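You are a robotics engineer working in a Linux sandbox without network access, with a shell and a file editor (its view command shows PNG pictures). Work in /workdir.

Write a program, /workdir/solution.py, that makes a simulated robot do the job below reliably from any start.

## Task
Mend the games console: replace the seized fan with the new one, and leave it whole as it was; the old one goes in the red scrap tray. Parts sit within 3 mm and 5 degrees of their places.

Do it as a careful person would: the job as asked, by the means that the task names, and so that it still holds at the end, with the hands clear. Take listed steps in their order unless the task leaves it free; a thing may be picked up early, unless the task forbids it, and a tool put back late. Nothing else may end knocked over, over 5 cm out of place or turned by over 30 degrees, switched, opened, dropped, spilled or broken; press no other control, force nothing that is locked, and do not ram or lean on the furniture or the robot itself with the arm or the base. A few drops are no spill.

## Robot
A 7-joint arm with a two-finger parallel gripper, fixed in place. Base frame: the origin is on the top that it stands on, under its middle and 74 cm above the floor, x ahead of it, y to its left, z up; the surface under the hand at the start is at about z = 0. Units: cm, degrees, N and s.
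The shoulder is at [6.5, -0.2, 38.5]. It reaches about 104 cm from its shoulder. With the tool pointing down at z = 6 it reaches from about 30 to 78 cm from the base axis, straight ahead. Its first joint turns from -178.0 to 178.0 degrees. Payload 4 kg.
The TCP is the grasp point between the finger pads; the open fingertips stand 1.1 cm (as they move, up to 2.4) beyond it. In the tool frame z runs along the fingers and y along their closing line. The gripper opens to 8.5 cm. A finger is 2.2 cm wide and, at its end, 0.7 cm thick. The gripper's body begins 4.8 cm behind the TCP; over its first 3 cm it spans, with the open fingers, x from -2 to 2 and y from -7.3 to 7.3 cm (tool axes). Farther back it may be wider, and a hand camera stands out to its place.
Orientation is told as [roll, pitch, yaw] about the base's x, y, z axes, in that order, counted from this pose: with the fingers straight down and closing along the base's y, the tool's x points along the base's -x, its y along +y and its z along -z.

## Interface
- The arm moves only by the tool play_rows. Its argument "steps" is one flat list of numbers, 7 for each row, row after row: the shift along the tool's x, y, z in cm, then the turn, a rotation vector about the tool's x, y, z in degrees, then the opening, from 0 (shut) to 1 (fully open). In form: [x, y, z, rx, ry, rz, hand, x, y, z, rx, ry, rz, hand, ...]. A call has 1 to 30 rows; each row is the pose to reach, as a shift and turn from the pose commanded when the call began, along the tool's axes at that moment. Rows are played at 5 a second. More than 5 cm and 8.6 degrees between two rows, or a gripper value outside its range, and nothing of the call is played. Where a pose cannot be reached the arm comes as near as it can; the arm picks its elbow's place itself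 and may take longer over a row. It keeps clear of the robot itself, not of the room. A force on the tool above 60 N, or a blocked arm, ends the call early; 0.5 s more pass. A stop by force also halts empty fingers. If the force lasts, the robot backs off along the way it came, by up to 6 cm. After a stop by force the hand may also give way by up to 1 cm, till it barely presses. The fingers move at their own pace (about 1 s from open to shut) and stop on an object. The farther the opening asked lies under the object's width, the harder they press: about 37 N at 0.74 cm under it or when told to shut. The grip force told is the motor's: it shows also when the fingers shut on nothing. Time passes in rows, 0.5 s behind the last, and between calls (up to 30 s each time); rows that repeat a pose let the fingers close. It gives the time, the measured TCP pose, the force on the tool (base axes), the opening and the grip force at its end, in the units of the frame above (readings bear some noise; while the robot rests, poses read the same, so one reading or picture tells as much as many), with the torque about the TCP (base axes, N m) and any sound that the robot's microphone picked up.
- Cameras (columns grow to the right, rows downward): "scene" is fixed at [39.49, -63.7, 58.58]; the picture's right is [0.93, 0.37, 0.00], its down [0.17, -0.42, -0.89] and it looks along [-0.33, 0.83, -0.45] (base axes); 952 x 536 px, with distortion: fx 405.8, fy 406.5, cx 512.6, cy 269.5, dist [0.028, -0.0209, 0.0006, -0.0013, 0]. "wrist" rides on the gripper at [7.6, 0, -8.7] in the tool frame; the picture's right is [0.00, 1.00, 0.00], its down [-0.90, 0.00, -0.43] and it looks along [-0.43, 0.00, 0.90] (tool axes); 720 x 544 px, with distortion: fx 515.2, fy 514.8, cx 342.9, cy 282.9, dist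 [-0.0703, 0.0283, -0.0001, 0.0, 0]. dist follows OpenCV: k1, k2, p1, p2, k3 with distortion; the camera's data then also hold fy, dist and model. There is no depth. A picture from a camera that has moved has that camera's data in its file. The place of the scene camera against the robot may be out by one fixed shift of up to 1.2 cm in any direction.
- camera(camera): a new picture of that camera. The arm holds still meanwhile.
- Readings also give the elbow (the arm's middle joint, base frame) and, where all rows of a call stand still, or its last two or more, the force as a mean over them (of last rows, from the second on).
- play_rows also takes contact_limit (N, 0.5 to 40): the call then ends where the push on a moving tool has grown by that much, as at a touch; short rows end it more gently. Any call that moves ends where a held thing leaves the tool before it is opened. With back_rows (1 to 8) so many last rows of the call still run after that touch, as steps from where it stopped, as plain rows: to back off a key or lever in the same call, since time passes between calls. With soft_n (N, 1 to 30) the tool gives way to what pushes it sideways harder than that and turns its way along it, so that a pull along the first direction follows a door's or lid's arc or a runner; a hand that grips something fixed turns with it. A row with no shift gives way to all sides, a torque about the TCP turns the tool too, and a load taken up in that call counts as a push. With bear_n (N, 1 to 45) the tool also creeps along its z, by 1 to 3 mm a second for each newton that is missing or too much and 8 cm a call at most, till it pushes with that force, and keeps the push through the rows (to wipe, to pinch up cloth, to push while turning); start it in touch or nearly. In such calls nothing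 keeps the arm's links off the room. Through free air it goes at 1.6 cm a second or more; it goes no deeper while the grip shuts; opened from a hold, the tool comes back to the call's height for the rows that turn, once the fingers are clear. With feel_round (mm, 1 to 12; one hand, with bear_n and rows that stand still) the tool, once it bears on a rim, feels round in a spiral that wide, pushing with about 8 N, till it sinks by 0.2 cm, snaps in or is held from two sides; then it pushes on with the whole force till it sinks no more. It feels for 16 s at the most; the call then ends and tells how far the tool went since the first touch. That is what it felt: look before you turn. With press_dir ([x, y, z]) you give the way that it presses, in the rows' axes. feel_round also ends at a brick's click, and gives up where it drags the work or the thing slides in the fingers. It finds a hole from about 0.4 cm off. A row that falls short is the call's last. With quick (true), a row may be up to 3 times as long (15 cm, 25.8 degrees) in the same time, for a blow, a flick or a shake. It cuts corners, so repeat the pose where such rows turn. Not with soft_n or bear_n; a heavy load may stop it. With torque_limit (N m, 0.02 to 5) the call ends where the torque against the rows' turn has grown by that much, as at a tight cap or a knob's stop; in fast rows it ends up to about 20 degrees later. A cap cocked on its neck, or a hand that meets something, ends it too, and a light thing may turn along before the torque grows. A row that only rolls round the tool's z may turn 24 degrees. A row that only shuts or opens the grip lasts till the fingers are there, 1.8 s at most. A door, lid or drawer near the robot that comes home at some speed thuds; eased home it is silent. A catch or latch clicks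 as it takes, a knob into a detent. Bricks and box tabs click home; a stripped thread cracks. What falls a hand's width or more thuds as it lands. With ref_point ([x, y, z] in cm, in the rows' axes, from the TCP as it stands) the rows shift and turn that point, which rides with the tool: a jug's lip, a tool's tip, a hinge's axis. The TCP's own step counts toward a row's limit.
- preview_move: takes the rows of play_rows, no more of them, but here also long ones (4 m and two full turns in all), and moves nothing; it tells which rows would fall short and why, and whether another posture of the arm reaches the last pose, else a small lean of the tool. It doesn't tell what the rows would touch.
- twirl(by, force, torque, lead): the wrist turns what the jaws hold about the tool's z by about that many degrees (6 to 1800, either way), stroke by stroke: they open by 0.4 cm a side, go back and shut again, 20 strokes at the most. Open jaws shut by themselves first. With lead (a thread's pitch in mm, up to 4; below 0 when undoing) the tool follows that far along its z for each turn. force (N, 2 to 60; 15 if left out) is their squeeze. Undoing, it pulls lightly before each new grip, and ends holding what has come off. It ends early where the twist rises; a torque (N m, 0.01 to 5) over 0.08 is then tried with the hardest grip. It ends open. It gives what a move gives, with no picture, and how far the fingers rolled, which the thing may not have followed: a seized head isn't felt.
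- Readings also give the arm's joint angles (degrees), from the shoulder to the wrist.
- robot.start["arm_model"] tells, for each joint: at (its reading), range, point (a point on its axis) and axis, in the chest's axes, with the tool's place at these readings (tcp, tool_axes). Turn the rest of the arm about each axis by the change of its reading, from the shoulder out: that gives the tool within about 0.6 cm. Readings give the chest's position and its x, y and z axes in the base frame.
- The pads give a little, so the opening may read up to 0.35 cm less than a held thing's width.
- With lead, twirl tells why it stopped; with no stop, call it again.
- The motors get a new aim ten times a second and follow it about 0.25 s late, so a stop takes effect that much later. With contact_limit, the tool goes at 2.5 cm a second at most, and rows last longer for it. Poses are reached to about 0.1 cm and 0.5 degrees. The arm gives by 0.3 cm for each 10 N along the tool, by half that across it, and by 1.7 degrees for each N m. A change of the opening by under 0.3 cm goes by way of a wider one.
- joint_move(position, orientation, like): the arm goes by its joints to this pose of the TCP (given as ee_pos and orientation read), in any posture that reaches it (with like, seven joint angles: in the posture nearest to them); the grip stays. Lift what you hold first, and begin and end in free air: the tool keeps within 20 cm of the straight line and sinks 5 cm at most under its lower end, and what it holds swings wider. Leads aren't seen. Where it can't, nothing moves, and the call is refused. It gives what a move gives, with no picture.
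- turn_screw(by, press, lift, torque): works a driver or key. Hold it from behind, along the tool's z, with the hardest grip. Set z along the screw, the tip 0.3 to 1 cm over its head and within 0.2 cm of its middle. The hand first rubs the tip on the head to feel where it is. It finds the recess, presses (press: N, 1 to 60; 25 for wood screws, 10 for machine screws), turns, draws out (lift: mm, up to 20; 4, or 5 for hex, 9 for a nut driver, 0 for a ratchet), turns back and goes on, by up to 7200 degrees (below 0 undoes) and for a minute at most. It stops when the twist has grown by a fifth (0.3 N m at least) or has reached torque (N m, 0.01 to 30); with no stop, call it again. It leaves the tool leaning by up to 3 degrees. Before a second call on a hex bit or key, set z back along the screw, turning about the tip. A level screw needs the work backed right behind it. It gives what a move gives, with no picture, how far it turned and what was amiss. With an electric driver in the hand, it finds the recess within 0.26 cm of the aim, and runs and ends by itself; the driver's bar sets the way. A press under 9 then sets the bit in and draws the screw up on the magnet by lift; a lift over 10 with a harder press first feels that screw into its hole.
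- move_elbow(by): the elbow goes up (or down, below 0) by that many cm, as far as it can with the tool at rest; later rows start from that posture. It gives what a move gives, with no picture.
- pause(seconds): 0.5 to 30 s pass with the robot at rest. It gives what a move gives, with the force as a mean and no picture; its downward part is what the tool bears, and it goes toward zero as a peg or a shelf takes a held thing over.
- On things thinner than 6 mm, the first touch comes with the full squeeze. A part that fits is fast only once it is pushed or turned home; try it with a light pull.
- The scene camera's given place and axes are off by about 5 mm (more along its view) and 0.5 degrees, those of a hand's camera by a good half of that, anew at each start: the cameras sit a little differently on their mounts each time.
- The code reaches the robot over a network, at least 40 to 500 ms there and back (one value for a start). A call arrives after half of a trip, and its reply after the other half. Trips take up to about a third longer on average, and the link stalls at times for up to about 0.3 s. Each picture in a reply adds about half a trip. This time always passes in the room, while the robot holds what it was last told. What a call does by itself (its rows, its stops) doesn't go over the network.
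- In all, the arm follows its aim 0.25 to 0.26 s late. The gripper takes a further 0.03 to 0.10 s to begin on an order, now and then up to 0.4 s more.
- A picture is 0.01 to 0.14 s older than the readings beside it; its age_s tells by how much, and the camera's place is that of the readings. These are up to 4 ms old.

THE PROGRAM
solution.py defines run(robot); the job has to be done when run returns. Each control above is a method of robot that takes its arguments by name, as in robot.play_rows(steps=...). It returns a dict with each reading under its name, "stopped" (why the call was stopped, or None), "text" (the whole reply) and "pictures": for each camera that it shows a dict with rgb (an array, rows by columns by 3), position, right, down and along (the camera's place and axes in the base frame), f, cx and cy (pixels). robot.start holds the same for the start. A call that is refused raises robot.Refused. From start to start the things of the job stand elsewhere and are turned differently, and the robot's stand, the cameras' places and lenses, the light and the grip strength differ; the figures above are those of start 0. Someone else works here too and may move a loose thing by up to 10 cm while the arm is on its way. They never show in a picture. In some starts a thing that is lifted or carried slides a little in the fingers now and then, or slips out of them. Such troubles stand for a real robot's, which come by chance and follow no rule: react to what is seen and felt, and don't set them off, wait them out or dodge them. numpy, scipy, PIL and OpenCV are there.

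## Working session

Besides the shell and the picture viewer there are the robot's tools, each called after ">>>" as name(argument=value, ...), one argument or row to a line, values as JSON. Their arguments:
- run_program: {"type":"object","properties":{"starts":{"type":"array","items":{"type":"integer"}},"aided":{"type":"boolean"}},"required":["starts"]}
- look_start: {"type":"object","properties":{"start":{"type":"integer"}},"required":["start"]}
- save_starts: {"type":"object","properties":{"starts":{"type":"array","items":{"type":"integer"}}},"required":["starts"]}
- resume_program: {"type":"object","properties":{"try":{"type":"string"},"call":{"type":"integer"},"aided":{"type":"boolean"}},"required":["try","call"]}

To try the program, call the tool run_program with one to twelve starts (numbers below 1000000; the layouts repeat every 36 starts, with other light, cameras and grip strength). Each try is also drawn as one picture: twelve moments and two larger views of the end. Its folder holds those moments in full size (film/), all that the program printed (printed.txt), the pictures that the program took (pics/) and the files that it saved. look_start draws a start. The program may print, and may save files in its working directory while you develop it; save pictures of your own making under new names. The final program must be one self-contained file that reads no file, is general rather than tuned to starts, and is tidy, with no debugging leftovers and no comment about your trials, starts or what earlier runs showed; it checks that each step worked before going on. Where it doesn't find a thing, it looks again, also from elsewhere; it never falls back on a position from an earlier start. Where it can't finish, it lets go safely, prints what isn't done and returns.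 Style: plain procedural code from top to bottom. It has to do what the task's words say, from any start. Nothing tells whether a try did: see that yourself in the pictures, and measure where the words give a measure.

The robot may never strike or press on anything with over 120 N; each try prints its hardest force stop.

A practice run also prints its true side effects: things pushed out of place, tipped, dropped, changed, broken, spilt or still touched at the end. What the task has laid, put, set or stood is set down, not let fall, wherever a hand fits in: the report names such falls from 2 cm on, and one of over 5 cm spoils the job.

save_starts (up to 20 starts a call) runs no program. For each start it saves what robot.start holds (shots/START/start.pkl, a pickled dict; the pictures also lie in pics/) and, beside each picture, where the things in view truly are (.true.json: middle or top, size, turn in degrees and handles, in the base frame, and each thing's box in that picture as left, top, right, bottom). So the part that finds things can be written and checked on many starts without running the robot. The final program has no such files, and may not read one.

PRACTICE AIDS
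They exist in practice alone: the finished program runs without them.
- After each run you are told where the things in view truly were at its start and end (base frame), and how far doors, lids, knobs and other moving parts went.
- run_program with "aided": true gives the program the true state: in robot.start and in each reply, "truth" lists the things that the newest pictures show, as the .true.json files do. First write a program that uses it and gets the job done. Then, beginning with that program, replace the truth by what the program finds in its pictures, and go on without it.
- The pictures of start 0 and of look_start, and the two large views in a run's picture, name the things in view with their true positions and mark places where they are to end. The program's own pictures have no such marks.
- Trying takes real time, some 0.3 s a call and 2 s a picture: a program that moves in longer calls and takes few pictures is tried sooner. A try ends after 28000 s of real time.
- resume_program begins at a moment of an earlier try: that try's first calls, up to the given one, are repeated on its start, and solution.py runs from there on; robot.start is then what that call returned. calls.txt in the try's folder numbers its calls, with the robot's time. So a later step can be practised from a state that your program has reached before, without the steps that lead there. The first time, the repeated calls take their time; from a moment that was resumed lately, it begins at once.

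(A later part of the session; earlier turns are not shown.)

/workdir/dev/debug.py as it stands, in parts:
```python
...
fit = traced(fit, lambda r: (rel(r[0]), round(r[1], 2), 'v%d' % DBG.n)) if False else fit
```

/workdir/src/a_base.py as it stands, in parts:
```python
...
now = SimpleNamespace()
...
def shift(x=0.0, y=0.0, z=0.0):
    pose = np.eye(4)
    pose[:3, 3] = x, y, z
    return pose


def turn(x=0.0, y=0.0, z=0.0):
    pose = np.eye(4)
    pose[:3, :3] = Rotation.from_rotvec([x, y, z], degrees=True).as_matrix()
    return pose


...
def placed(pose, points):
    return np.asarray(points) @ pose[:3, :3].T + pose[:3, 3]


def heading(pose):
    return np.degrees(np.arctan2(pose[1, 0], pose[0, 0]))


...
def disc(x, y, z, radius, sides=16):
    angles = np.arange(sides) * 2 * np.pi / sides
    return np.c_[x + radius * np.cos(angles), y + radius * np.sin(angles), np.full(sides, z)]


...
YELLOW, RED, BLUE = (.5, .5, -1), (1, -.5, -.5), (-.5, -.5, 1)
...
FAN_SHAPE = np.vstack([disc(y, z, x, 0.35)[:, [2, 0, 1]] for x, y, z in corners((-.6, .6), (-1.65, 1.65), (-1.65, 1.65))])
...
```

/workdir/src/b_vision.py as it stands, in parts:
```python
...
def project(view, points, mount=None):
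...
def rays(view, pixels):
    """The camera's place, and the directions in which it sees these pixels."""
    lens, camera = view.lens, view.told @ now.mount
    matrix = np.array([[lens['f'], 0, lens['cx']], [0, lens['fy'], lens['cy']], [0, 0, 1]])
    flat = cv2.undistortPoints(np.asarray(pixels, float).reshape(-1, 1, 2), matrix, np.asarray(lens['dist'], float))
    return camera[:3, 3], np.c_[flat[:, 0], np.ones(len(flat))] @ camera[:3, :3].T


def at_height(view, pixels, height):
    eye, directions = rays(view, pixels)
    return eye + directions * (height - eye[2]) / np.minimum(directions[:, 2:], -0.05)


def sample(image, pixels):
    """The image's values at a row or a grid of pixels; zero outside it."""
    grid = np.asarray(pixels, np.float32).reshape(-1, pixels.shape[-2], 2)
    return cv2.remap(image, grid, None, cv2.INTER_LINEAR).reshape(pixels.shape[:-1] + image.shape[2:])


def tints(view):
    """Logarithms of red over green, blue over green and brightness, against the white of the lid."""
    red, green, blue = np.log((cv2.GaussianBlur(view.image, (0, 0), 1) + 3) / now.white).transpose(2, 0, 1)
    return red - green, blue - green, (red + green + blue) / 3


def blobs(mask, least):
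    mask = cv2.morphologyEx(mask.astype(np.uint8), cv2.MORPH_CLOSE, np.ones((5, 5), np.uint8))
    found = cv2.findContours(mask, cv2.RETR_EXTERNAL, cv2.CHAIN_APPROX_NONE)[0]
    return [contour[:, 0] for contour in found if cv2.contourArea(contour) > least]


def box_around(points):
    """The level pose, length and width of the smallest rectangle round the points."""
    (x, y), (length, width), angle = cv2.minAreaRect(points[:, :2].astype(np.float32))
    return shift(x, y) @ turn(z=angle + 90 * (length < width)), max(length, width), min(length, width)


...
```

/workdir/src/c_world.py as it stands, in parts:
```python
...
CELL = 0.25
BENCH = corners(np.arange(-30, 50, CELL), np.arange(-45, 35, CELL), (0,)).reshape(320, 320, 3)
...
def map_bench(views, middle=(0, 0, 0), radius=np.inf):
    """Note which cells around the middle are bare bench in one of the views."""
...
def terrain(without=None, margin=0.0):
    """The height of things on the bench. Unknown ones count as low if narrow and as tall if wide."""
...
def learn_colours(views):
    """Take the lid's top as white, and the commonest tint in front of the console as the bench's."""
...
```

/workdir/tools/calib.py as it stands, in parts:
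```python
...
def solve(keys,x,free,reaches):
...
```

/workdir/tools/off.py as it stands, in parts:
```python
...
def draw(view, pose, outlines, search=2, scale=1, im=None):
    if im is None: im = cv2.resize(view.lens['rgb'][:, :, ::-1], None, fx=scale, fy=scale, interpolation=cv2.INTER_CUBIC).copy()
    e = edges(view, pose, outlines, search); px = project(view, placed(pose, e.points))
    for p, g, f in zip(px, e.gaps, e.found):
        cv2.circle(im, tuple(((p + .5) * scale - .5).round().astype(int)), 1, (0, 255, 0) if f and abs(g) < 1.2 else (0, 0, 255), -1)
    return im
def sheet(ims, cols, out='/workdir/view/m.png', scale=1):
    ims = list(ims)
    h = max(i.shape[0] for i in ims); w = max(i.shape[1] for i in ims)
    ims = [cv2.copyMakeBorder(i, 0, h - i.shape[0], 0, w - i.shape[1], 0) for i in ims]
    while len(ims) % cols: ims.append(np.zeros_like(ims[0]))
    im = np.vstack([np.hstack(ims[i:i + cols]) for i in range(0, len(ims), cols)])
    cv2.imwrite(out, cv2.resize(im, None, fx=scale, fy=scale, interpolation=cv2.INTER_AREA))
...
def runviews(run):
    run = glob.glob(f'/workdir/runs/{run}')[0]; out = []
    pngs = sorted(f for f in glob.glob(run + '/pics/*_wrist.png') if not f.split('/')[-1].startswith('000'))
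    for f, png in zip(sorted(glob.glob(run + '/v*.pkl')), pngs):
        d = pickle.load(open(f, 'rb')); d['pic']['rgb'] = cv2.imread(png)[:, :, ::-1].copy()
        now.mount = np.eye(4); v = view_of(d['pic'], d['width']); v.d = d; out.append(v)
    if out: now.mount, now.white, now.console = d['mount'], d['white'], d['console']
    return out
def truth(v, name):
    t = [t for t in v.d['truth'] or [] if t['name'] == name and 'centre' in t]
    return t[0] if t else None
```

>>> run_program(
  starts=[2,7,11,12,13,16,18,28,32,9,8,14],
  aided=true,
)

```text
start 2: the program ran to its end; ended at 49 s after 26 calls; force stops 0; side effects: none; picture: runs/020_start2/film.png
truly, at the start (base frame, cm): new fan middle [47.2, -13.6, 2.4], turned -113.0 degrees; console lid middle [68.0, -22.3, 6.3], turned 180.0 degrees; red scrap tray top [49.0, -31.3, 0.4], turned 180.0 degrees; fan holder middle [51.0, -16.4, 0.9], turned 145.0 degrees
truly, at the end (base frame, cm): new fan middle [47.2, -13.6, 2.4], turned -113.0 degrees; console lid middle [68.0, -22.3, 6.3], turned 180.0 degrees; red scrap tray top [49.0, -31.3, 0.4], turned 180.0 degrees; fan holder middle [51.0, -16.4, 0.9], turned 145.0 degrees; red scrap tray middle [49.0, -31.3, 1.3], turned 180.0 degrees; shaft sleeve middle [21.5, -17.0, 2.1], turned -180.0 degrees; dust washer middle [21.5, -22.6, 1.9], turned 180.0 degrees; peg holder middle [21.5, -22.6, 1.2], turned -180.0 degrees; leaflet middle [64.7, -49.4, 13.3], turned -174.0 degrees
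[  8.5] console [  68.17  -22.2     0.      0.      0.   -179.91]
[ 22.0] [214.2  213.25 204.11] [-0.28 -0.05]
[ 37.7] console [  67.95  -22.36    0.      0.      0.   -179.81] [68.0, -22.3, 6.3] mount [-0.04  0.14  0.29  0.01  0.07  0.13]
real 31.222944736480713

start 7: the program ran to its end; ended at 60 s after 26 calls; force stops 0; side effects: none; picture: runs/020_start7/film.png
truly, at the start (base frame, cm): new fan middle [24.4, 53.7, 2.4], turned 123.0 degrees; console lid middle [27.3, 68.0, 6.3], turned -90.0 degrees; red scrap tray top [36.3, 49.0, 0.4], turned -90.0 degrees; ball top middle [33.2, 21.5, 3.0], turned -90.0 degrees; dust washer middle [27.6, 21.5, 1.9], turned -90.0 degrees; shaft sleeve middle [22.0, 21.5, 2.1], turned -90.0 degrees; memory card middle [40.3, 21.5, 3.3], turned -90.0 degrees; peg holder middle [27.6, 21.5, 1.2], turned -90.0 degrees; red scrap tray middle [36.3, 49.0, 1.3], turned -90.0 degrees; fan holder middle [18.2, 52.0, 0.9], turned -122.0 degrees; arcade stick case middle [28.3, 1.0, 4.5], turned -90.0 degrees
truly, at the end (base frame, cm): new fan middle [24.4, 53.7, 2.4], turned 123.0 degrees; console lid middle [27.3, 68.0, 6.3], turned -90.0 degrees; red scrap tray top [36.3, 49.0, 0.4], turned -90.0 degrees; fan holder middle [18.2, 52.0, 0.9], turned -122.0 degrees; red scrap tray middle [36.3, 49.0, 1.3], turned -90.0 degrees; shaft sleeve middle [22.0, 21.5, 2.1], turned -90.0 degrees; dust washer middle [27.6, 21.5, 1.9], turned -90.0 degrees; peg holder middle [27.6, 21.5, 1.2], turned -90.0 degrees; ball top middle [33.2, 21.5, 3.0], turned -90.0 degrees; leaflet middle [54.2, 74.6, 13.3], turned -93.0 degrees
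[  9.4] console [ 26.98  68.28   0.     0.     0.   -89.94]
[ 25.4] [168.13 168.13 165.47] [-0.29 -0.05]
[ 45.2] console [ 27.23  68.01   0.     0.     0.   -89.86] [27.3, 68.0, 6.3] mount [ 0.19  0.   -0.28 -0.02  0.16 -0.11]
real 34.32577562332153

start 11: the program ran to its end; ended at 47 s after 25 calls; force stops 0; side effects: none; picture: runs/020_start11/film.png
truly, at the start (base frame, cm): new fan middle [13.1, 42.8, 0.6], turned -43.0 degrees; console lid middle [22.3, 68.0, 6.3], turned -90.0 degrees; red scrap tray top [31.3, 49.0, 0.4], turned -90.0 degrees; fan holder middle [19.0, 45.8, 0.9], turned -62.0 degrees; red scrap tray middle [31.3, 49.0, 1.3], turned -90.0 degrees; shaft sleeve middle [17.0, 21.5, 2.1], turned -90.0 degrees; dust washer middle [22.6, 21.5, 1.9], turned -90.0 degrees; ball top middle [28.2, 21.5, 3.0], turned -90.0 degrees; peg holder middle [22.6, 21.5, 1.2], turned -90.0 degrees; memory card middle [35.3, 21.5, 3.3], turned -90.0 degrees; leaflet middle [48.1, 60.3, 13.3], turned -88.0 degrees
truly, at the end (base frame, cm): new fan middle [13.1, 42.8, 0.6], turned -43.0 degrees; console lid middle [22.3, 68.0, 6.3], turned -90.0 degrees; red scrap tray top [31.3, 49.0, 0.4], turned -90.0 degrees; fan holder middle [19.0, 45.8, 0.9], turned -62.0 degrees; red scrap tray middle [31.3, 49.0, 1.3], turned -90.0 degrees; peg holder middle [22.6, 21.5, 1.2], turned -90.0 degrees; ball top middle [28.2, 21.5, 3.0], turned -90.0 degrees; memory card middle [35.3, 21.5, 3.3], turned -90.0 degrees; leaflet middle [48.1, 60.3, 13.3], turned -88.0 degrees; arcade stick case middle [23.3, 1.0, 4.5], turned -90.0 degrees
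[  7.6] console [ 21.93  68.06   0.     0.     0.   -89.86]
[ 19.8] [207.62 216.88 215.04] [-0.28 -0.05]
[ 34.4] console [ 22.24  68.05   0.     0.     0.   -89.95] [22.3, 68.0, 6.3] mount [ 0.14  0.09 -0.62  0.32  0.18  0.08]
real 37.66033363342285

start 12: the program ran to its end; ended at 49 s after 26 calls; force stops 0; side effects: none; picture: runs/020_start12/film.png
truly, at the start (base frame, cm): new fan middle [21.6, 54.4, 2.4], turned 169.0 degrees; console lid middle [27.3, 68.0, 6.3], turned -90.0 degrees; red scrap tray top [36.3, 49.0, 0.4], turned -90.0 degrees; fan holder middle [18.2, 49.5, 0.9], turned -96.0 degrees; shaft sleeve middle [22.0, 21.5, 2.1], turned -90.0 degrees; dust washer middle [27.6, 21.5, 1.9], turned -90.0 degrees; ball top middle [33.2, 21.5, 3.0], turned -90.0 degrees; red scrap tray middle [36.3, 49.0, 1.3], turned -90.0 degrees; peg holder middle [27.6, 21.5, 1.2], turned -90.0 degrees; memory card middle [40.3, 21.5, 3.3], turned -90.0 degrees
truly, at the end (base frame, cm): new fan middle [21.6, 54.4, 2.4], turned 169.0 degrees; console lid middle [27.3, 68.0, 6.3], turned -90.0 degrees; fan holder middle [18.2, 49.5, 0.9], turned -96.0 degrees; red scrap tray middle [36.3, 49.0, 1.3], turned -90.0 degrees; shaft sleeve middle [22.0, 21.5, 2.1], turned -90.0 degrees; dust washer middle [27.6, 21.5, 1.9], turned -90.0 degrees; peg holder middle [27.6, 21.5, 1.2], turned -90.0 degrees; ball top middle [33.2, 21.5, 3.0], turned -90.0 degrees; leaflet middle [56.8, 69.6, 13.3], turned -85.0 degrees; memory card middle [40.3, 21.5, 3.3], turned -90.0 degrees
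[  8.0] console [ 27.1   67.6    0.     0.     0.   -89.78]
[ 20.9] [228.1  215.   198.33] [-0.27 -0.06]
[ 37.7] console [ 27.28  67.97   0.     0.     0.   -89.67] [27.3, 68.0, 6.3] mount [ 0.03 -0.35  0.23  0.12 -0.08 -0.13]
real 40.58317422866821

start 13: the program ran to its end; ended at 59 s after 25 calls; force stops 0; side effects: none; picture: runs/020_start13/film.png
truly, at the start (base frame, cm): new fan middle [51.0, -13.1, 2.0], turned 95.0 degrees; console lid middle [73.0, -27.3, 6.3], turned 180.0 degrees; red scrap tray top [54.0, -36.3, 0.4], turned 180.0 degrees; fan holder middle [55.5, -23.3, 0.9], turned 180.0 degrees; red scrap tray middle [54.0, -36.3, 1.3], turned 180.0 degrees; shaft sleeve middle [26.5, -22.0, 2.1], turned -180.0 degrees; dust washer middle [26.5, -27.6, 1.9], turned 180.0 degrees; ball top middle [26.5, -33.2, 3.0], turned 180.0 degrees; peg holder middle [26.5, -27.6, 1.2], turned -180.0 degrees; memory card middle [26.5, -40.3, 3.3], turned 180.0 degrees
truly, at the end (base frame, cm): new fan middle [51.0, -13.1, 2.0], turned 95.0 degrees; console lid middle [73.0, -27.3, 6.3], turned 180.0 degrees; red scrap tray top [54.0, -36.3, 0.4], turned 180.0 degrees; fan holder middle [55.5, -23.3, 0.9], turned 180.0 degrees; red scrap tray middle [54.0, -36.3, 1.3], turned 180.0 degrees; peg holder middle [26.5, -27.6, 1.2], turned -180.0 degrees; ball top middle [26.5, -33.2, 3.0], turned 180.0 degrees; memory card middle [26.5, -40.3, 3.3], turned 180.0 degrees
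[ 10.0] console [ 72.84 -27.57   0.     0.     0.   179.88]
[ 26.1] [228.39 216.78 200.27] [-0.28 -0.06]
[ 44.3] console [ 72.95 -27.25   0.     0.     0.   179.98] [73.0, -27.3, 6.3] mount [-0.16  0.08 -0.16  0.09 -0.15 -0.09]
real 34.00672245025635

start 16: the program crashed; ended at 1 s after 2 calls; force stops 0; side effects: none; picture: runs/020_start16/film.png
truly, at the start (base frame, cm): new fan middle [19.5, 42.2, 2.4], turned -87.0 degrees; console lid middle [27.3, 63.0, 6.3], turned -90.0 degrees; red scrap tray top [36.3, 44.0, 0.4], turned -90.0 degrees
truly, at the end (base frame, cm): new fan middle [19.5, 42.2, 2.4], turned -87.0 degrees; console lid middle [27.3, 63.0, 6.3], turned -90.0 degrees; red scrap tray top [36.3, 44.0, 0.4], turned -90.0 degrees
Traceback (most recent call last):
  File "solution.py", line 511, in run
    now.console = find_console(); say('console', six(now.console))
                  ~~~~~~~~~~~~^^
  File "solution.py", line 427, in find_console
    now.reading = now.robot.joint_move(position=pose[:3, 3].tolist(), orientation=angles.tolist(),
                  ~~~~~~~~~~~~~~~~~~~~^^^^^^^^^^^^^^^^^^^^^^^^^^^^^^^^^^^^^^^^^^^^^^^^^^^^^^^^^^^^
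  File "solution.py", line 487, in call
    r = getattr(self.robot, name)(**k); self.note(r)
Refused: it found no way there; nothing moved

start 18: the program ran to its end; ended at 55 s after 26 calls; force stops 0; side effects: none; picture: runs/020_start18/film.png
truly, at the start (base frame, cm): new fan middle [48.7, 20.6, 2.4], turned -180.0 degrees; console lid middle [63.9, 25.2, 6.3], turned -135.0 degrees; red scrap tray top [56.8, 5.4, 0.4], turned -135.0 degrees; red scrap tray middle [56.8, 5.4, 1.3], turned -135.0 degrees; fan holder middle [48.6, 15.9, 0.9], turned -100.0 degrees; leaflet middle [82.1, -0.7, 13.3], turned -136.0 degrees; ball top middle [35.1, -11.8, 3.0], turned -135.0 degrees; memory card middle [40.2, -16.8, 3.3], turned -135.0 degrees; dust washer middle [31.2, -7.8, 1.9], turned -135.0 degrees; shaft sleeve middle [27.2, -3.9, 2.1], turned -135.0 degrees; peg holder middle [31.2, -7.8, 1.2], turned -135.0 degrees
truly, at the end (base frame, cm): new fan middle [48.7, 20.6, 2.4], turned -180.0 degrees; console lid middle [63.9, 25.2, 6.3], turned -135.0 degrees; red scrap tray top [56.8, 5.4, 0.4], turned -135.0 degrees; fan holder middle [48.6, 15.9, 0.9], turned -100.0 degrees; red scrap tray middle [56.8, 5.4, 1.3], turned -135.0 degrees; shaft sleeve middle [27.2, -3.9, 2.1], turned -135.0 degrees; dust washer middle [31.2, -7.8, 1.9], turned -135.0 degrees; peg holder middle [31.2, -7.8, 1.2], turned -135.0 degrees; ball top middle [35.1, -11.8, 3.0], turned -135.0 degrees; leaflet middle [82.1, -0.7, 13.3], turned -136.0 degrees
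[  9.6] console [  63.61   25.14    0.      0.      0.   -135.07]
[ 23.3] [186.79 175.12 153.87] [-0.28 -0.06]
[ 41.4] console [  63.83   25.18    0.      0.      0.   -135.04] [63.9, 25.2, 6.3] mount [-0.04 -0.1   0.09  0.19  0.06 -0.05]
real 38.53549766540527

start 28: the program ran to its end; ended at 48 s after 25 calls; force stops 0; side effects: none; picture: runs/020_start28/film.png
truly, at the start (base frame, cm): new fan middle [10.2, 47.3, 2.4], turned -161.0 degrees; console lid middle [22.3, 68.0, 6.3], turned -90.0 degrees; red scrap tray top [31.3, 49.0, 0.4], turned -90.0 degrees; fan holder middle [12.5, 52.6, 0.9], turned -84.0 degrees; shaft sleeve middle [17.0, 21.5, 2.1], turned -90.0 degrees; dust washer middle [22.6, 21.5, 1.9], turned -90.0 degrees; red scrap tray middle [31.3, 49.0, 1.3], turned -90.0 degrees; peg holder middle [22.6, 21.5, 1.2], turned -90.0 degrees; memory card middle [35.3, 21.5, 3.3], turned -90.0 degrees
truly, at the end (base frame, cm): new fan middle [10.2, 47.3, 2.4], turned -161.0 degrees; console lid middle [22.3, 68.0, 6.3], turned -90.0 degrees; red scrap tray top [31.3, 49.0, 0.4], turned -90.0 degrees; fan holder middle [12.5, 52.6, 0.9], turned -84.0 degrees; red scrap tray middle [31.3, 49.0, 1.3], turned -90.0 degrees; leaflet middle [47.6, 57.6, 13.3], turned -90.0 degrees
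[  6.9] console [ 22.28  67.59   0.     0.     0.   -90.12]
[ 20.2] [180.07 181.56 177.51] [-0.29 -0.05]
[ 35.6] console [ 22.35  67.99   0.     0.     0.   -89.96] [22.3, 68.0, 6.3] mount [ 0.07 -0.12  0.49  0.25 -0.01 -0.17]
real 37.48762488365173

start 32: the program ran to its end; ended at 64 s after 30 calls; force stops 0; side effects: none; picture: runs/020_start32/film.png
truly, at the start (base frame, cm): new fan middle [22.8, 44.9, 1.0], turned 165.0 degrees; console lid middle [22.3, 68.0, 6.3], turned -90.0 degrees; red scrap tray top [31.3, 49.0, 0.4], turned -90.0 degrees; memory card middle [35.3, 21.5, 3.3], turned -90.0 degrees; ball top middle [28.2, 21.5, 3.0], turned -90.0 degrees; dust washer middle [22.6, 21.5, 1.9], turned -90.0 degrees; peg holder middle [22.6, 21.5, 1.2], turned -90.0 degrees; shaft sleeve middle [17.0, 21.5, 2.1], turned -90.0 degrees; red scrap tray middle [31.3, 49.0, 1.3], turned -90.0 degrees; fan holder middle [16.9, 45.7, 0.9], turned -105.0 degrees; arcade stick case middle [23.3, 1.0, 4.5], turned -90.0 degrees; leaflet middle [54.2, 1.0, 13.3], turned -90.0 degrees
truly, at the end (base frame, cm): new fan middle [22.8, 44.9, 1.0], turned 165.0 degrees; console lid middle [22.3, 68.0, 6.3], turned -90.0 degrees; red scrap tray top [31.3, 49.0, 0.4], turned -90.0 degrees; fan holder middle [16.9, 45.7, 0.9], turned -105.0 degrees; red scrap tray middle [31.3, 49.0, 1.3], turned -90.0 degrees; dust washer middle [22.6, 21.5, 1.9], turned -90.0 degrees; ball top middle [28.2, 21.5, 3.0], turned -90.0 degrees; peg holder middle [22.6, 21.5, 1.2], turned -90.0 degrees; shaft sleeve middle [17.0, 21.5, 2.1], turned -90.0 degrees; memory card middle [35.3, 21.5, 3.3], turned -90.0 degrees; leaflet middle [43.6, 78.2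, 13.3], turned -90.0 degrees; arcade stick case middle [23.3, 1.0, 4.5], turned -90.0 degrees
[ 20.1] console [ 22.    68.26   0.     0.     0.   -90.1 ]
[ 34.3] [200.22 205.17 194.81] [-0.28 -0.06]
[ 50.7] console [ 22.25  67.94   0.     0.     0.   -90.26] [22.3, 68.0, 6.3] mount [ 0.09 -0.   -0.79 -0.21  0.13  0.03]
real 46.080140590667725

start 9: the program ran to its end; ended at 56 s after 25 calls; force stops 0; side effects: none; picture: runs/020_start9/film.png
truly, at the start (base frame, cm): new fan middle [14.1, 32.4, 2.0], turned -28.0 degrees; console lid middle [22.3, 63.0, 6.3], turned -90.0 degrees; red scrap tray top [31.3, 44.0, 0.4], turned -90.0 degrees; fan holder middle [18.3, 45.5, 0.9], turned -90.0 degrees; red scrap tray middle [31.3, 44.0, 1.3], turned -90.0 degrees; shaft sleeve middle [17.0, 16.5, 2.1], turned -90.0 degrees; ball top middle [28.2, 16.5, 3.0], turned -90.0 degrees; dust washer middle [22.6, 16.5, 1.9], turned -90.0 degrees; peg holder middle [22.6, 16.5, 1.2], turned -90.0 degrees; memory card middle [35.3, 16.5, 3.3], turned -90.0 degrees; leaflet middle [49.5, 53.6, 13.3], turned -96.0 degrees
truly, at the end (base frame, cm): new fan middle [14.1, 32.4, 2.0], turned -28.0 degrees; console lid middle [22.3, 63.0, 6.3], turned -90.0 degrees; fan holder middle [18.3, 45.5, 0.9], turned -90.0 degrees; shaft sleeve middle [17.0, 16.5, 2.1], turned -90.0 degrees; dust washer middle [22.6, 16.5, 1.9], turned -90.0 degrees; peg holder middle [22.6, 16.5, 1.2], turned -90.0 degrees; red scrap tray middle [31.3, 44.0, 1.3], turned -90.0 degrees; memory card middle [35.3, 16.5, 3.3], turned -90.0 degrees; arcade stick case middle [23.3, -4.0, 4.5], turned -90.0 degrees; leaflet middle [49.5, 53.6, 13.3], turned -96.0 degrees
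[  7.7] console [ 22.06  62.84   0.     0.     0.   -89.95]
[ 22.3] [182.84 181.72 179.78] [-0.29 -0.05]
[ 40.5] console [ 22.26  62.93   0.     0.     0.   -89.99] [22.3, 63.0, 6.3] mount [ 0.04  0.1  -0.14  0.37  0.09  0.06]
real 41.05072021484375

start 8: the program ran to its end; ended at 48 s after 26 calls; force stops 0; side effects: none; picture: runs/020_start8/film.png
truly, at the start (base frame, cm): new fan middle [30.9, 39.7, 2.0], turned 151.0 degrees; console lid middle [27.3, 68.0, 6.3], turned -90.0 degrees; red scrap tray top [36.3, 49.0, 0.4], turned -90.0 degrees; fan holder middle [23.3, 50.5, 0.9], turned -90.0 degrees; shaft sleeve middle [22.0, 21.5, 2.1], turned -90.0 degrees; red scrap tray middle [36.3, 49.0, 1.3], turned -90.0 degrees
truly, at the end (base frame, cm): new fan middle [30.9, 39.7, 2.0], turned 151.0 degrees; console lid middle [27.3, 68.0, 6.3], turned -90.0 degrees; red scrap tray top [36.3, 49.0, 0.4], turned -90.0 degrees; red scrap tray middle [36.3, 49.0, 1.3], turned -90.0 degrees; fan holder middle [23.3, 50.5, 0.9], turned -90.0 degrees; ball top middle [33.2, 21.5, 3.0], turned -90.0 degrees; dust washer middle [27.6, 21.5, 1.9], turned -90.0 degrees; peg holder middle [27.6, 21.5, 1.2], turned -90.0 degrees; memory card middle [40.3, 21.5, 3.3], turned -90.0 degrees; shaft sleeve middle [22.0, 21.5, 2.1], turned -90.0 degrees; arcade stick case middle [28.3, 1.0, 4.5], turned -90.0 degrees; leaflet middle [49.4, 77.7, 13.3], turned -95.0 degrees
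[  6.5] console [ 27.58  67.79   0.     0.     0.   -89.93]
[ 19.7] [211.59 208.47 196.47] [-0.28 -0.06]
[ 35.5] console [ 27.27  67.96   0.     0.     0.   -89.96] [27.3, 68.0, 6.3] mount [-0.17 -0.28  0.34 -0.16 -0.19  0.08]
real 29.916309595108032

start 14: the program ran to its end; ended at 54 s after 26 calls; force stops 0; side effects: none; picture: runs/020_start14/film.png
truly, at the start (base frame, cm): new fan middle [12.9, 59.5, 2.0], turned -27.0 degrees; console lid middle [27.3, 63.0, 6.3], turned -90.0 degrees; red scrap tray top [36.3, 44.0, 0.4], turned -90.0 degrees; fan holder middle [23.3, 45.5, 0.9], turned -90.0 degrees; red scrap tray middle [36.3, 44.0, 1.3], turned -90.0 degrees; shaft sleeve middle [22.0, 16.5, 2.1], turned -90.0 degrees; dust washer middle [27.6, 16.5, 1.9], turned -90.0 degrees; peg holder middle [27.6, 16.5, 1.2], turned -90.0 degrees; ball top middle [33.2, 16.5, 3.0], turned -90.0 degrees
truly, at the end (base frame, cm): new fan middle [12.9, 59.5, 2.0], turned -27.0 degrees; console lid middle [27.3, 63.0, 6.3], turned -90.0 degrees; fan holder middle [23.3, 45.5, 0.9], turned -90.0 degrees; red scrap tray middle [36.3, 44.0, 1.3], turned -90.0 degrees; leaflet middle [51.8, 75.0, 13.3], turned -73.0 degrees
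[  7.5] console [ 27.47  62.81   0.     0.     0.   -90.2 ]
[ 22.6] [180.94 184.94 190.9 ] [-0.29 -0.05]
[ 41.2] console [ 27.27  62.93   0.     0.     0.   -90.11] [27.3, 63.0, 6.3] mount [-0.09 -0.01  0.24  0.01 -0.12 -0.09]
real 44.771615505218506
```

```bash
cd /workdir; cat > /tmp/t3.py <<'E'
exec(open('/workdir/tools/off.py').read())
ims=[]
for r in sorted(glob.glob('/workdir/runs/0[12][90]_start*')):
    r=r.split('/')[-1]
    if r[:3] not in('019','020'): continue
    V=runviews(r)
    for v in V[-3:]:
        red,blue,br=tints(v)
        im=v.lens['rgb'][:,:,::-1].copy()
        m=np.uint8(np.clip((blue-red)*170,0,255))
        c=cv2.applyColorMap(m,cv2.COLORMAP_JET)
        a=np.hstack([im[130:350,230:450],c[130:350,230:450]]).copy(); cv2.putText(a,r[9:],(2,14),0,.5,(0,0,255),1); ims.append(a)
sheet(ims,6,scale=.72)
E
python /tmp/t3.py
```

```text
(no output)
```

View /workdir/view/m.png

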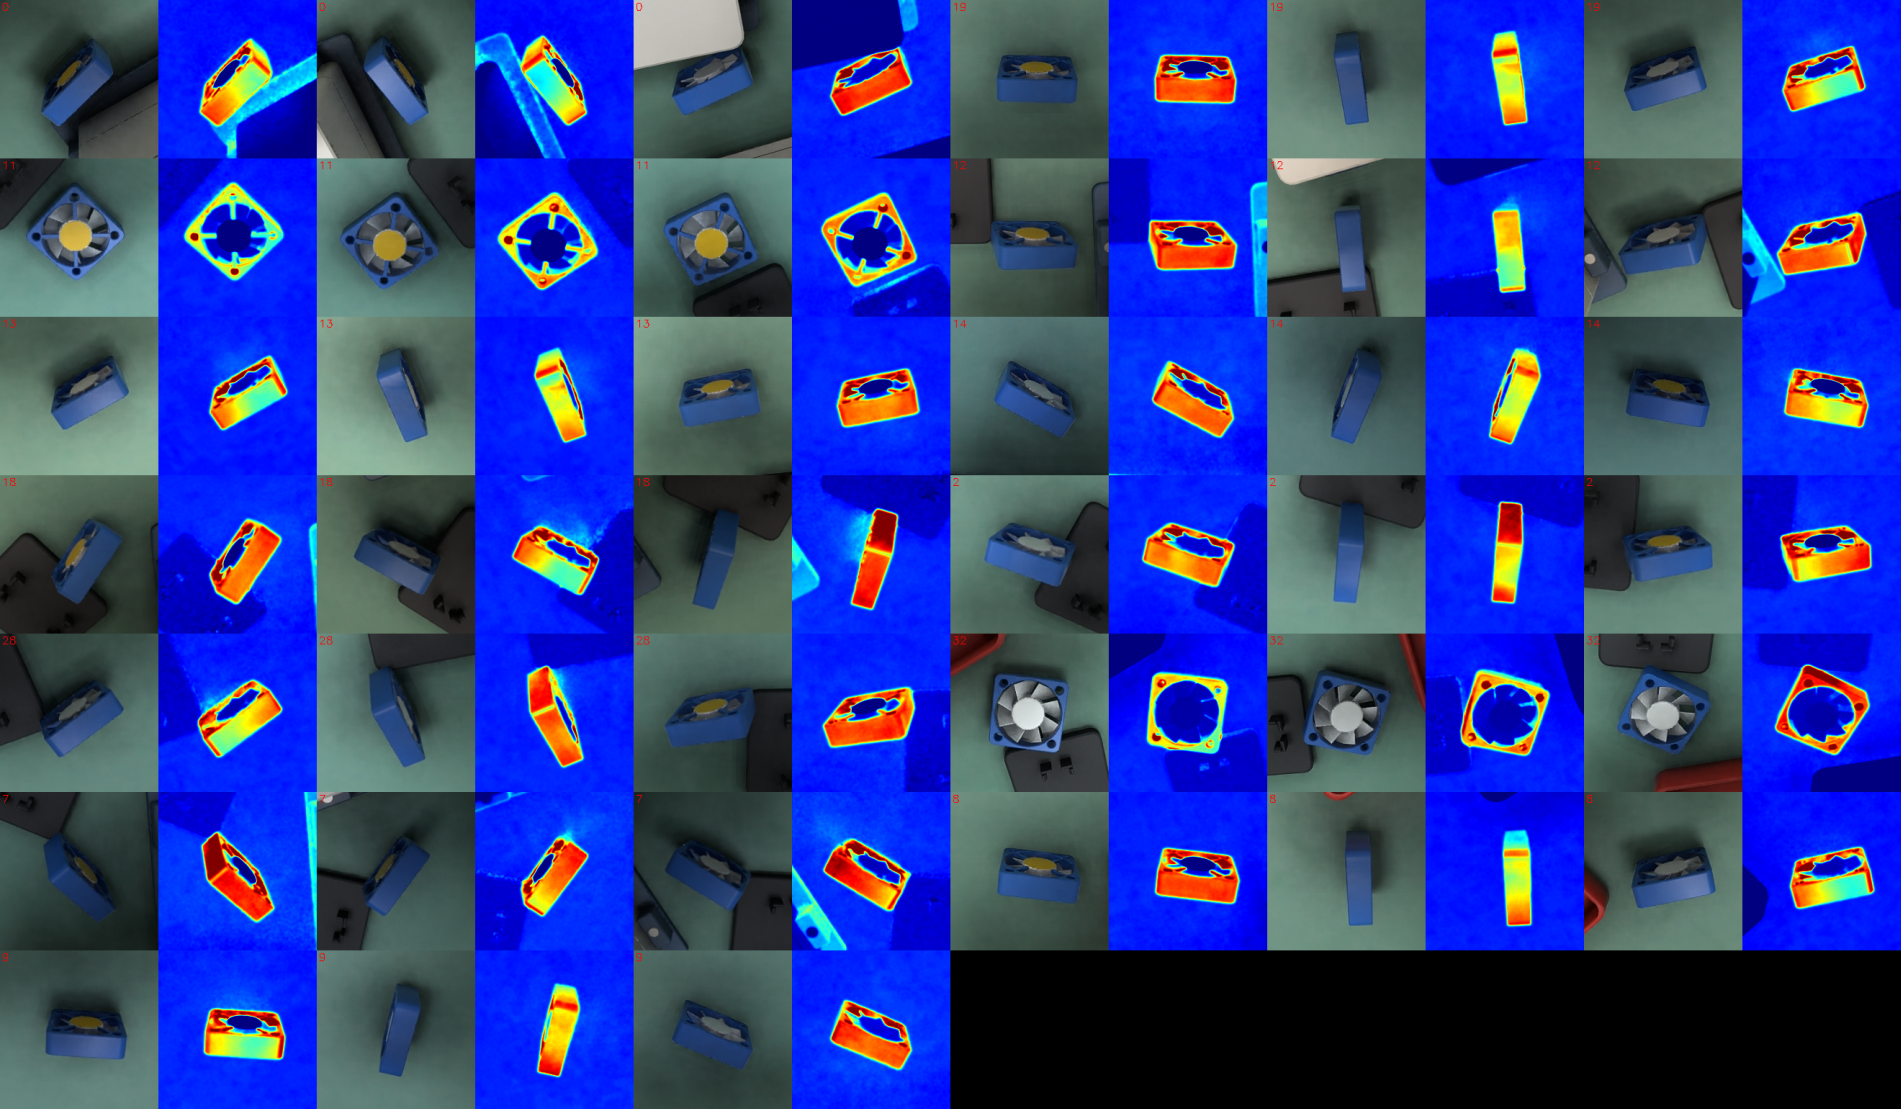

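```bash
cd /workdir; cat > src/d_find.py <<'E'

def find_tray(views):
    """The pose of the red patch that is most nearly as large as the tray's rim, if there is one."""
    best, least = None, 2.5
    for view in views:
        for contour in blobs(tints(view)[0] > 0.45, 1500):
            pose, length, width = box_around(at_height(view, contour, 2.3))
            if abs(length - 11) + abs(width - 9) < least:
                best, least = pose, abs(length - 11) + abs(width - 9)
    return best


def fan_pixels(fan, view):
    red, blue, light = tints(view)
    if fan.outlines[0][1] == BLUE:
        mask = (blue - red > 0.7) & (blue > 0.25)
    else:
        mask = (light < -1.1) & (blue - red < -0.08) & (red > -0.05) & (red < 0.45)
    return cv2.morphologyEx(view.clear * mask, cv2.MORPH_OPEN, np.ones((2, 2), np.uint8))


def fan_spots(fan, views):
    """Up to three places where the views show much of the fan's colour, the likeliest first."""
    points = placed(now.console, BENCH + (0, 0, 2))
    votes = np.mean([sample(np.float32(fan_pixels(fan, view)), project(view, points)) for view in views], axis=0)
    votes = cv2.GaussianBlur(votes, (0, 0), 2 / CELL) * (terrain(fan) < 10)
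    spots = []
    while len(spots) < 3 and votes.max() > 0.012:
        spots.append(points[np.unravel_index(votes.argmax(), votes.shape)])
        votes[norm(points - spots[-1], axis=2) < 7] = 0
    return spots


def sticker_evidence(pose, views):
    """Positive if the views bear out that the yellow sticker is on the side of the pose's x axis."""
    evidence = 0.0
    for view, side in product(views, (-1, 1)):
        eye = (inv(pose) @ view.told)[:3, 3]
        hub = project(view, placed(pose, disc(0, 0, 0.55 * side, 0.45)[:, [2, 0, 1]]))
        yellow = (sample(tints(view)[1], hub) < -0.45).mean()
        evidence += side * max(0, side * eye[0] / norm(eye) - 0.15) * (yellow - 0.25)
    return evidence


def fit_fan(fan, spot, views):
    """The fan's pose near this spot, whether it stands, leans or lies, and the share of its outline seen."""
    matrix, vector = 0.01 * np.eye(3), 0.01 * spot
    for view in views:
        pixels = np.argwhere(fan_pixels(fan, view))[:, ::-1]
        if len(pixels):
            pixels = pixels[norm(at_height(view, pixels, spot[2]) - spot, axis=1) < 4.5]
        if len(pixels) > 100:
            eye, (ray,) = rays(view, cv2.minAreaRect(np.float32(pixels))[0])
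            across = np.eye(3) - np.outer(ray, ray) / (ray @ ray)
            matrix, vector = matrix + across, vector + across @ eye
    middle = shift(*np.linalg.solve(matrix, vector))
    guesses = [middle @ turn(z=yaw) for yaw in range(0, 180, 20)] + [middle @ turn(z=yaw) @ turn(y=90) for yaw in (0, 30, 60)]
    pose, share = max((fit(fan.outlines, guess, views, (1, 1, 1, 15, 10, 15), (20, 14, 10, 7, 5, 3, 2, 2))
                       for guess in guesses), key=lambda result: result[1])
    return pose @ turn(z=180 * (sticker_evidence(pose, views) < 0)), share

E
cat > /tmp/t4.py <<'E'
exec(open('/workdir/tools/off.py').read())
ims=[]
fan=SimpleNamespace(outlines=[(FAN_SHAPE,BLUE,99)],pose=None,boxes=[])
for r in sorted(glob.glob('/workdir/runs/0[12][90]_start*')):
    r=r.split('/')[-1]
    if r[:3] not in('019','020'): continue
    V=runviews(r)
    if not V: continue
    S=[v for v in V if 'survey' in v.d['tag']]
    now.parts=[SimpleNamespace(name='lid', pose=now.console, boxes=[((-8.8, 8.8), (-6.8, 6.8), (3.2, 7.8))])]; now.taken=np.ones((320,320),np.uint8); learn_colours(S); map_bench(S)
    t=truth(V[-1],'new fan'); t0=time.time()
    sp=fan_spots(fan,S); p,s=fit_fan(fan,sp[0],V[-3:])
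    tr=find_tray(S); tt=[truth(v,'red scrap tray') for v in V if truth(v,'red scrap tray')][0]
    up=max(abs(p[2,1]),abs(p[2,2]))
    print(r[9:],len(sp),sp[0]-t['centre'],'fit',p[:3,3]-t['centre'],'yaw %.1f'%heading(p),t['yaw'],'xz %.2f up %.1f'%(p[2,0],np.degrees(np.arccos(up))),t['tilt'],'share %.2f ev %.2f'%(s,sticker_evidence(p,V[-3:])),'tray',tr[:2,3]-tt['centre'][:2],'%.1fs'%(time.time()-t0))
    ims+=[draw(v,p,fan.outlines,scale=2)[300:660,500:860] for v in V[-3:]]
sheet(ims,9,scale=.58)
E
python /tmp/t4.py
```

```text
0 1 [ 0.44 -0.64  0.  ] fit [-0.07 -0.05  0.02] yaw 14.6 14.0 xz 0.00 up 1.0 0 share 0.76 ev 0.15 tray [-0.07  0.01] 0.7s
19 1 [ 0.13 -0.3   0.  ] fit [-0.03  0.01  0.04] yaw 119.1 119.0 xz 0.00 up 0.3 0 share 0.89 ev 0.20 tray [-0.02 -0.03] 0.7s
11 1 [0.41 0.25 1.4 ] fit [-0.07  0.01  0.  ] yaw -0.5 -43.0 xz 1.00 up 88.7 90 share 0.68 ev 1.77 tray [0.06 0.06] 0.7s
12 1 [ 0.01  0.03 -0.4 ] fit [ 0.04 -0.05 -0.09] yaw 169.6 169.0 xz 0.00 up 11.8 12 share 0.84 ev 0.19 tray [0.03 0.02] 0.7s
13 1 [-0.05 -0.14  0.  ] fit [-0.08  0.03 -0.03] yaw 95.2 95.0 xz 0.01 up 0.5 0 share 0.89 ev 0.19 tray [-0.07 -0.  ] 0.7s
14 1 [ 0.12 -0.04 -0.  ] fit [ 0.   -0.04 -0.05] yaw -27.0 -27.0 xz 0.01 up 0.5 0 share 0.83 ev 0.19 tray [ 0.05 -0.05] 0.6s
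18 1 [ 0.28 -0.01 -0.4 ] fit [ 0.03 -0.05  0.07] yaw -179.6 -180.0 xz 0.04 up 13.4 14 share 0.92 ev 0.11 tray [ 0.03 -0.06] 0.7s
2 1 [-0.03 -0.08 -0.4 ] fit [-0.05 -0.05 -0.  ] yaw -113.0 -113.0 xz 0.00 up 14.1 14 share 0.99 ev 0.20 tray [-0.01 -0.14] 0.6s
28 1 [-0.09  0.69 -0.4 ] fit [ 0.03 -0.01  0.02] yaw -160.7 -161.0 xz 0.00 up 12.6 13 share 0.89 ev 0.18 tray [0.11 0.02] 0.7s
32 1 [-0.66  0.04  1.  ] fit [-0.07 -0.05  0.  ] yaw 155.4 165.0 xz -0.98 up 78.2 99 share 0.84 ev 0.57 tray [-0.04 -0.01] 0.7s
7 1 [ 0.12  0.05 -0.4 ] fit [-0.08 -0.03 -0.  ] yaw 122.9 123.0 xz -0.00 up 13.1 14 share 0.90 ev 0.14 tray [-0.03  0.04] 0.6s
8 1 [ 0.39 -0.24  0.  ] fit [ 0.01 -0.02 -0.02] yaw 150.6 151.0 xz 0.00 up 0.7 0 share 0.91 ev 0.20 tray [ 0.04 -0.09] 0.6s
9 1 [ 0.16 -0.47  0.  ] fit [ 0.05 -0.1  -0.05] yaw -28.0 -28.0 xz 0.00 up 0.6 0 share 0.87 ev 0.20 tray [ 0.03 -0.06] 0.6s
```

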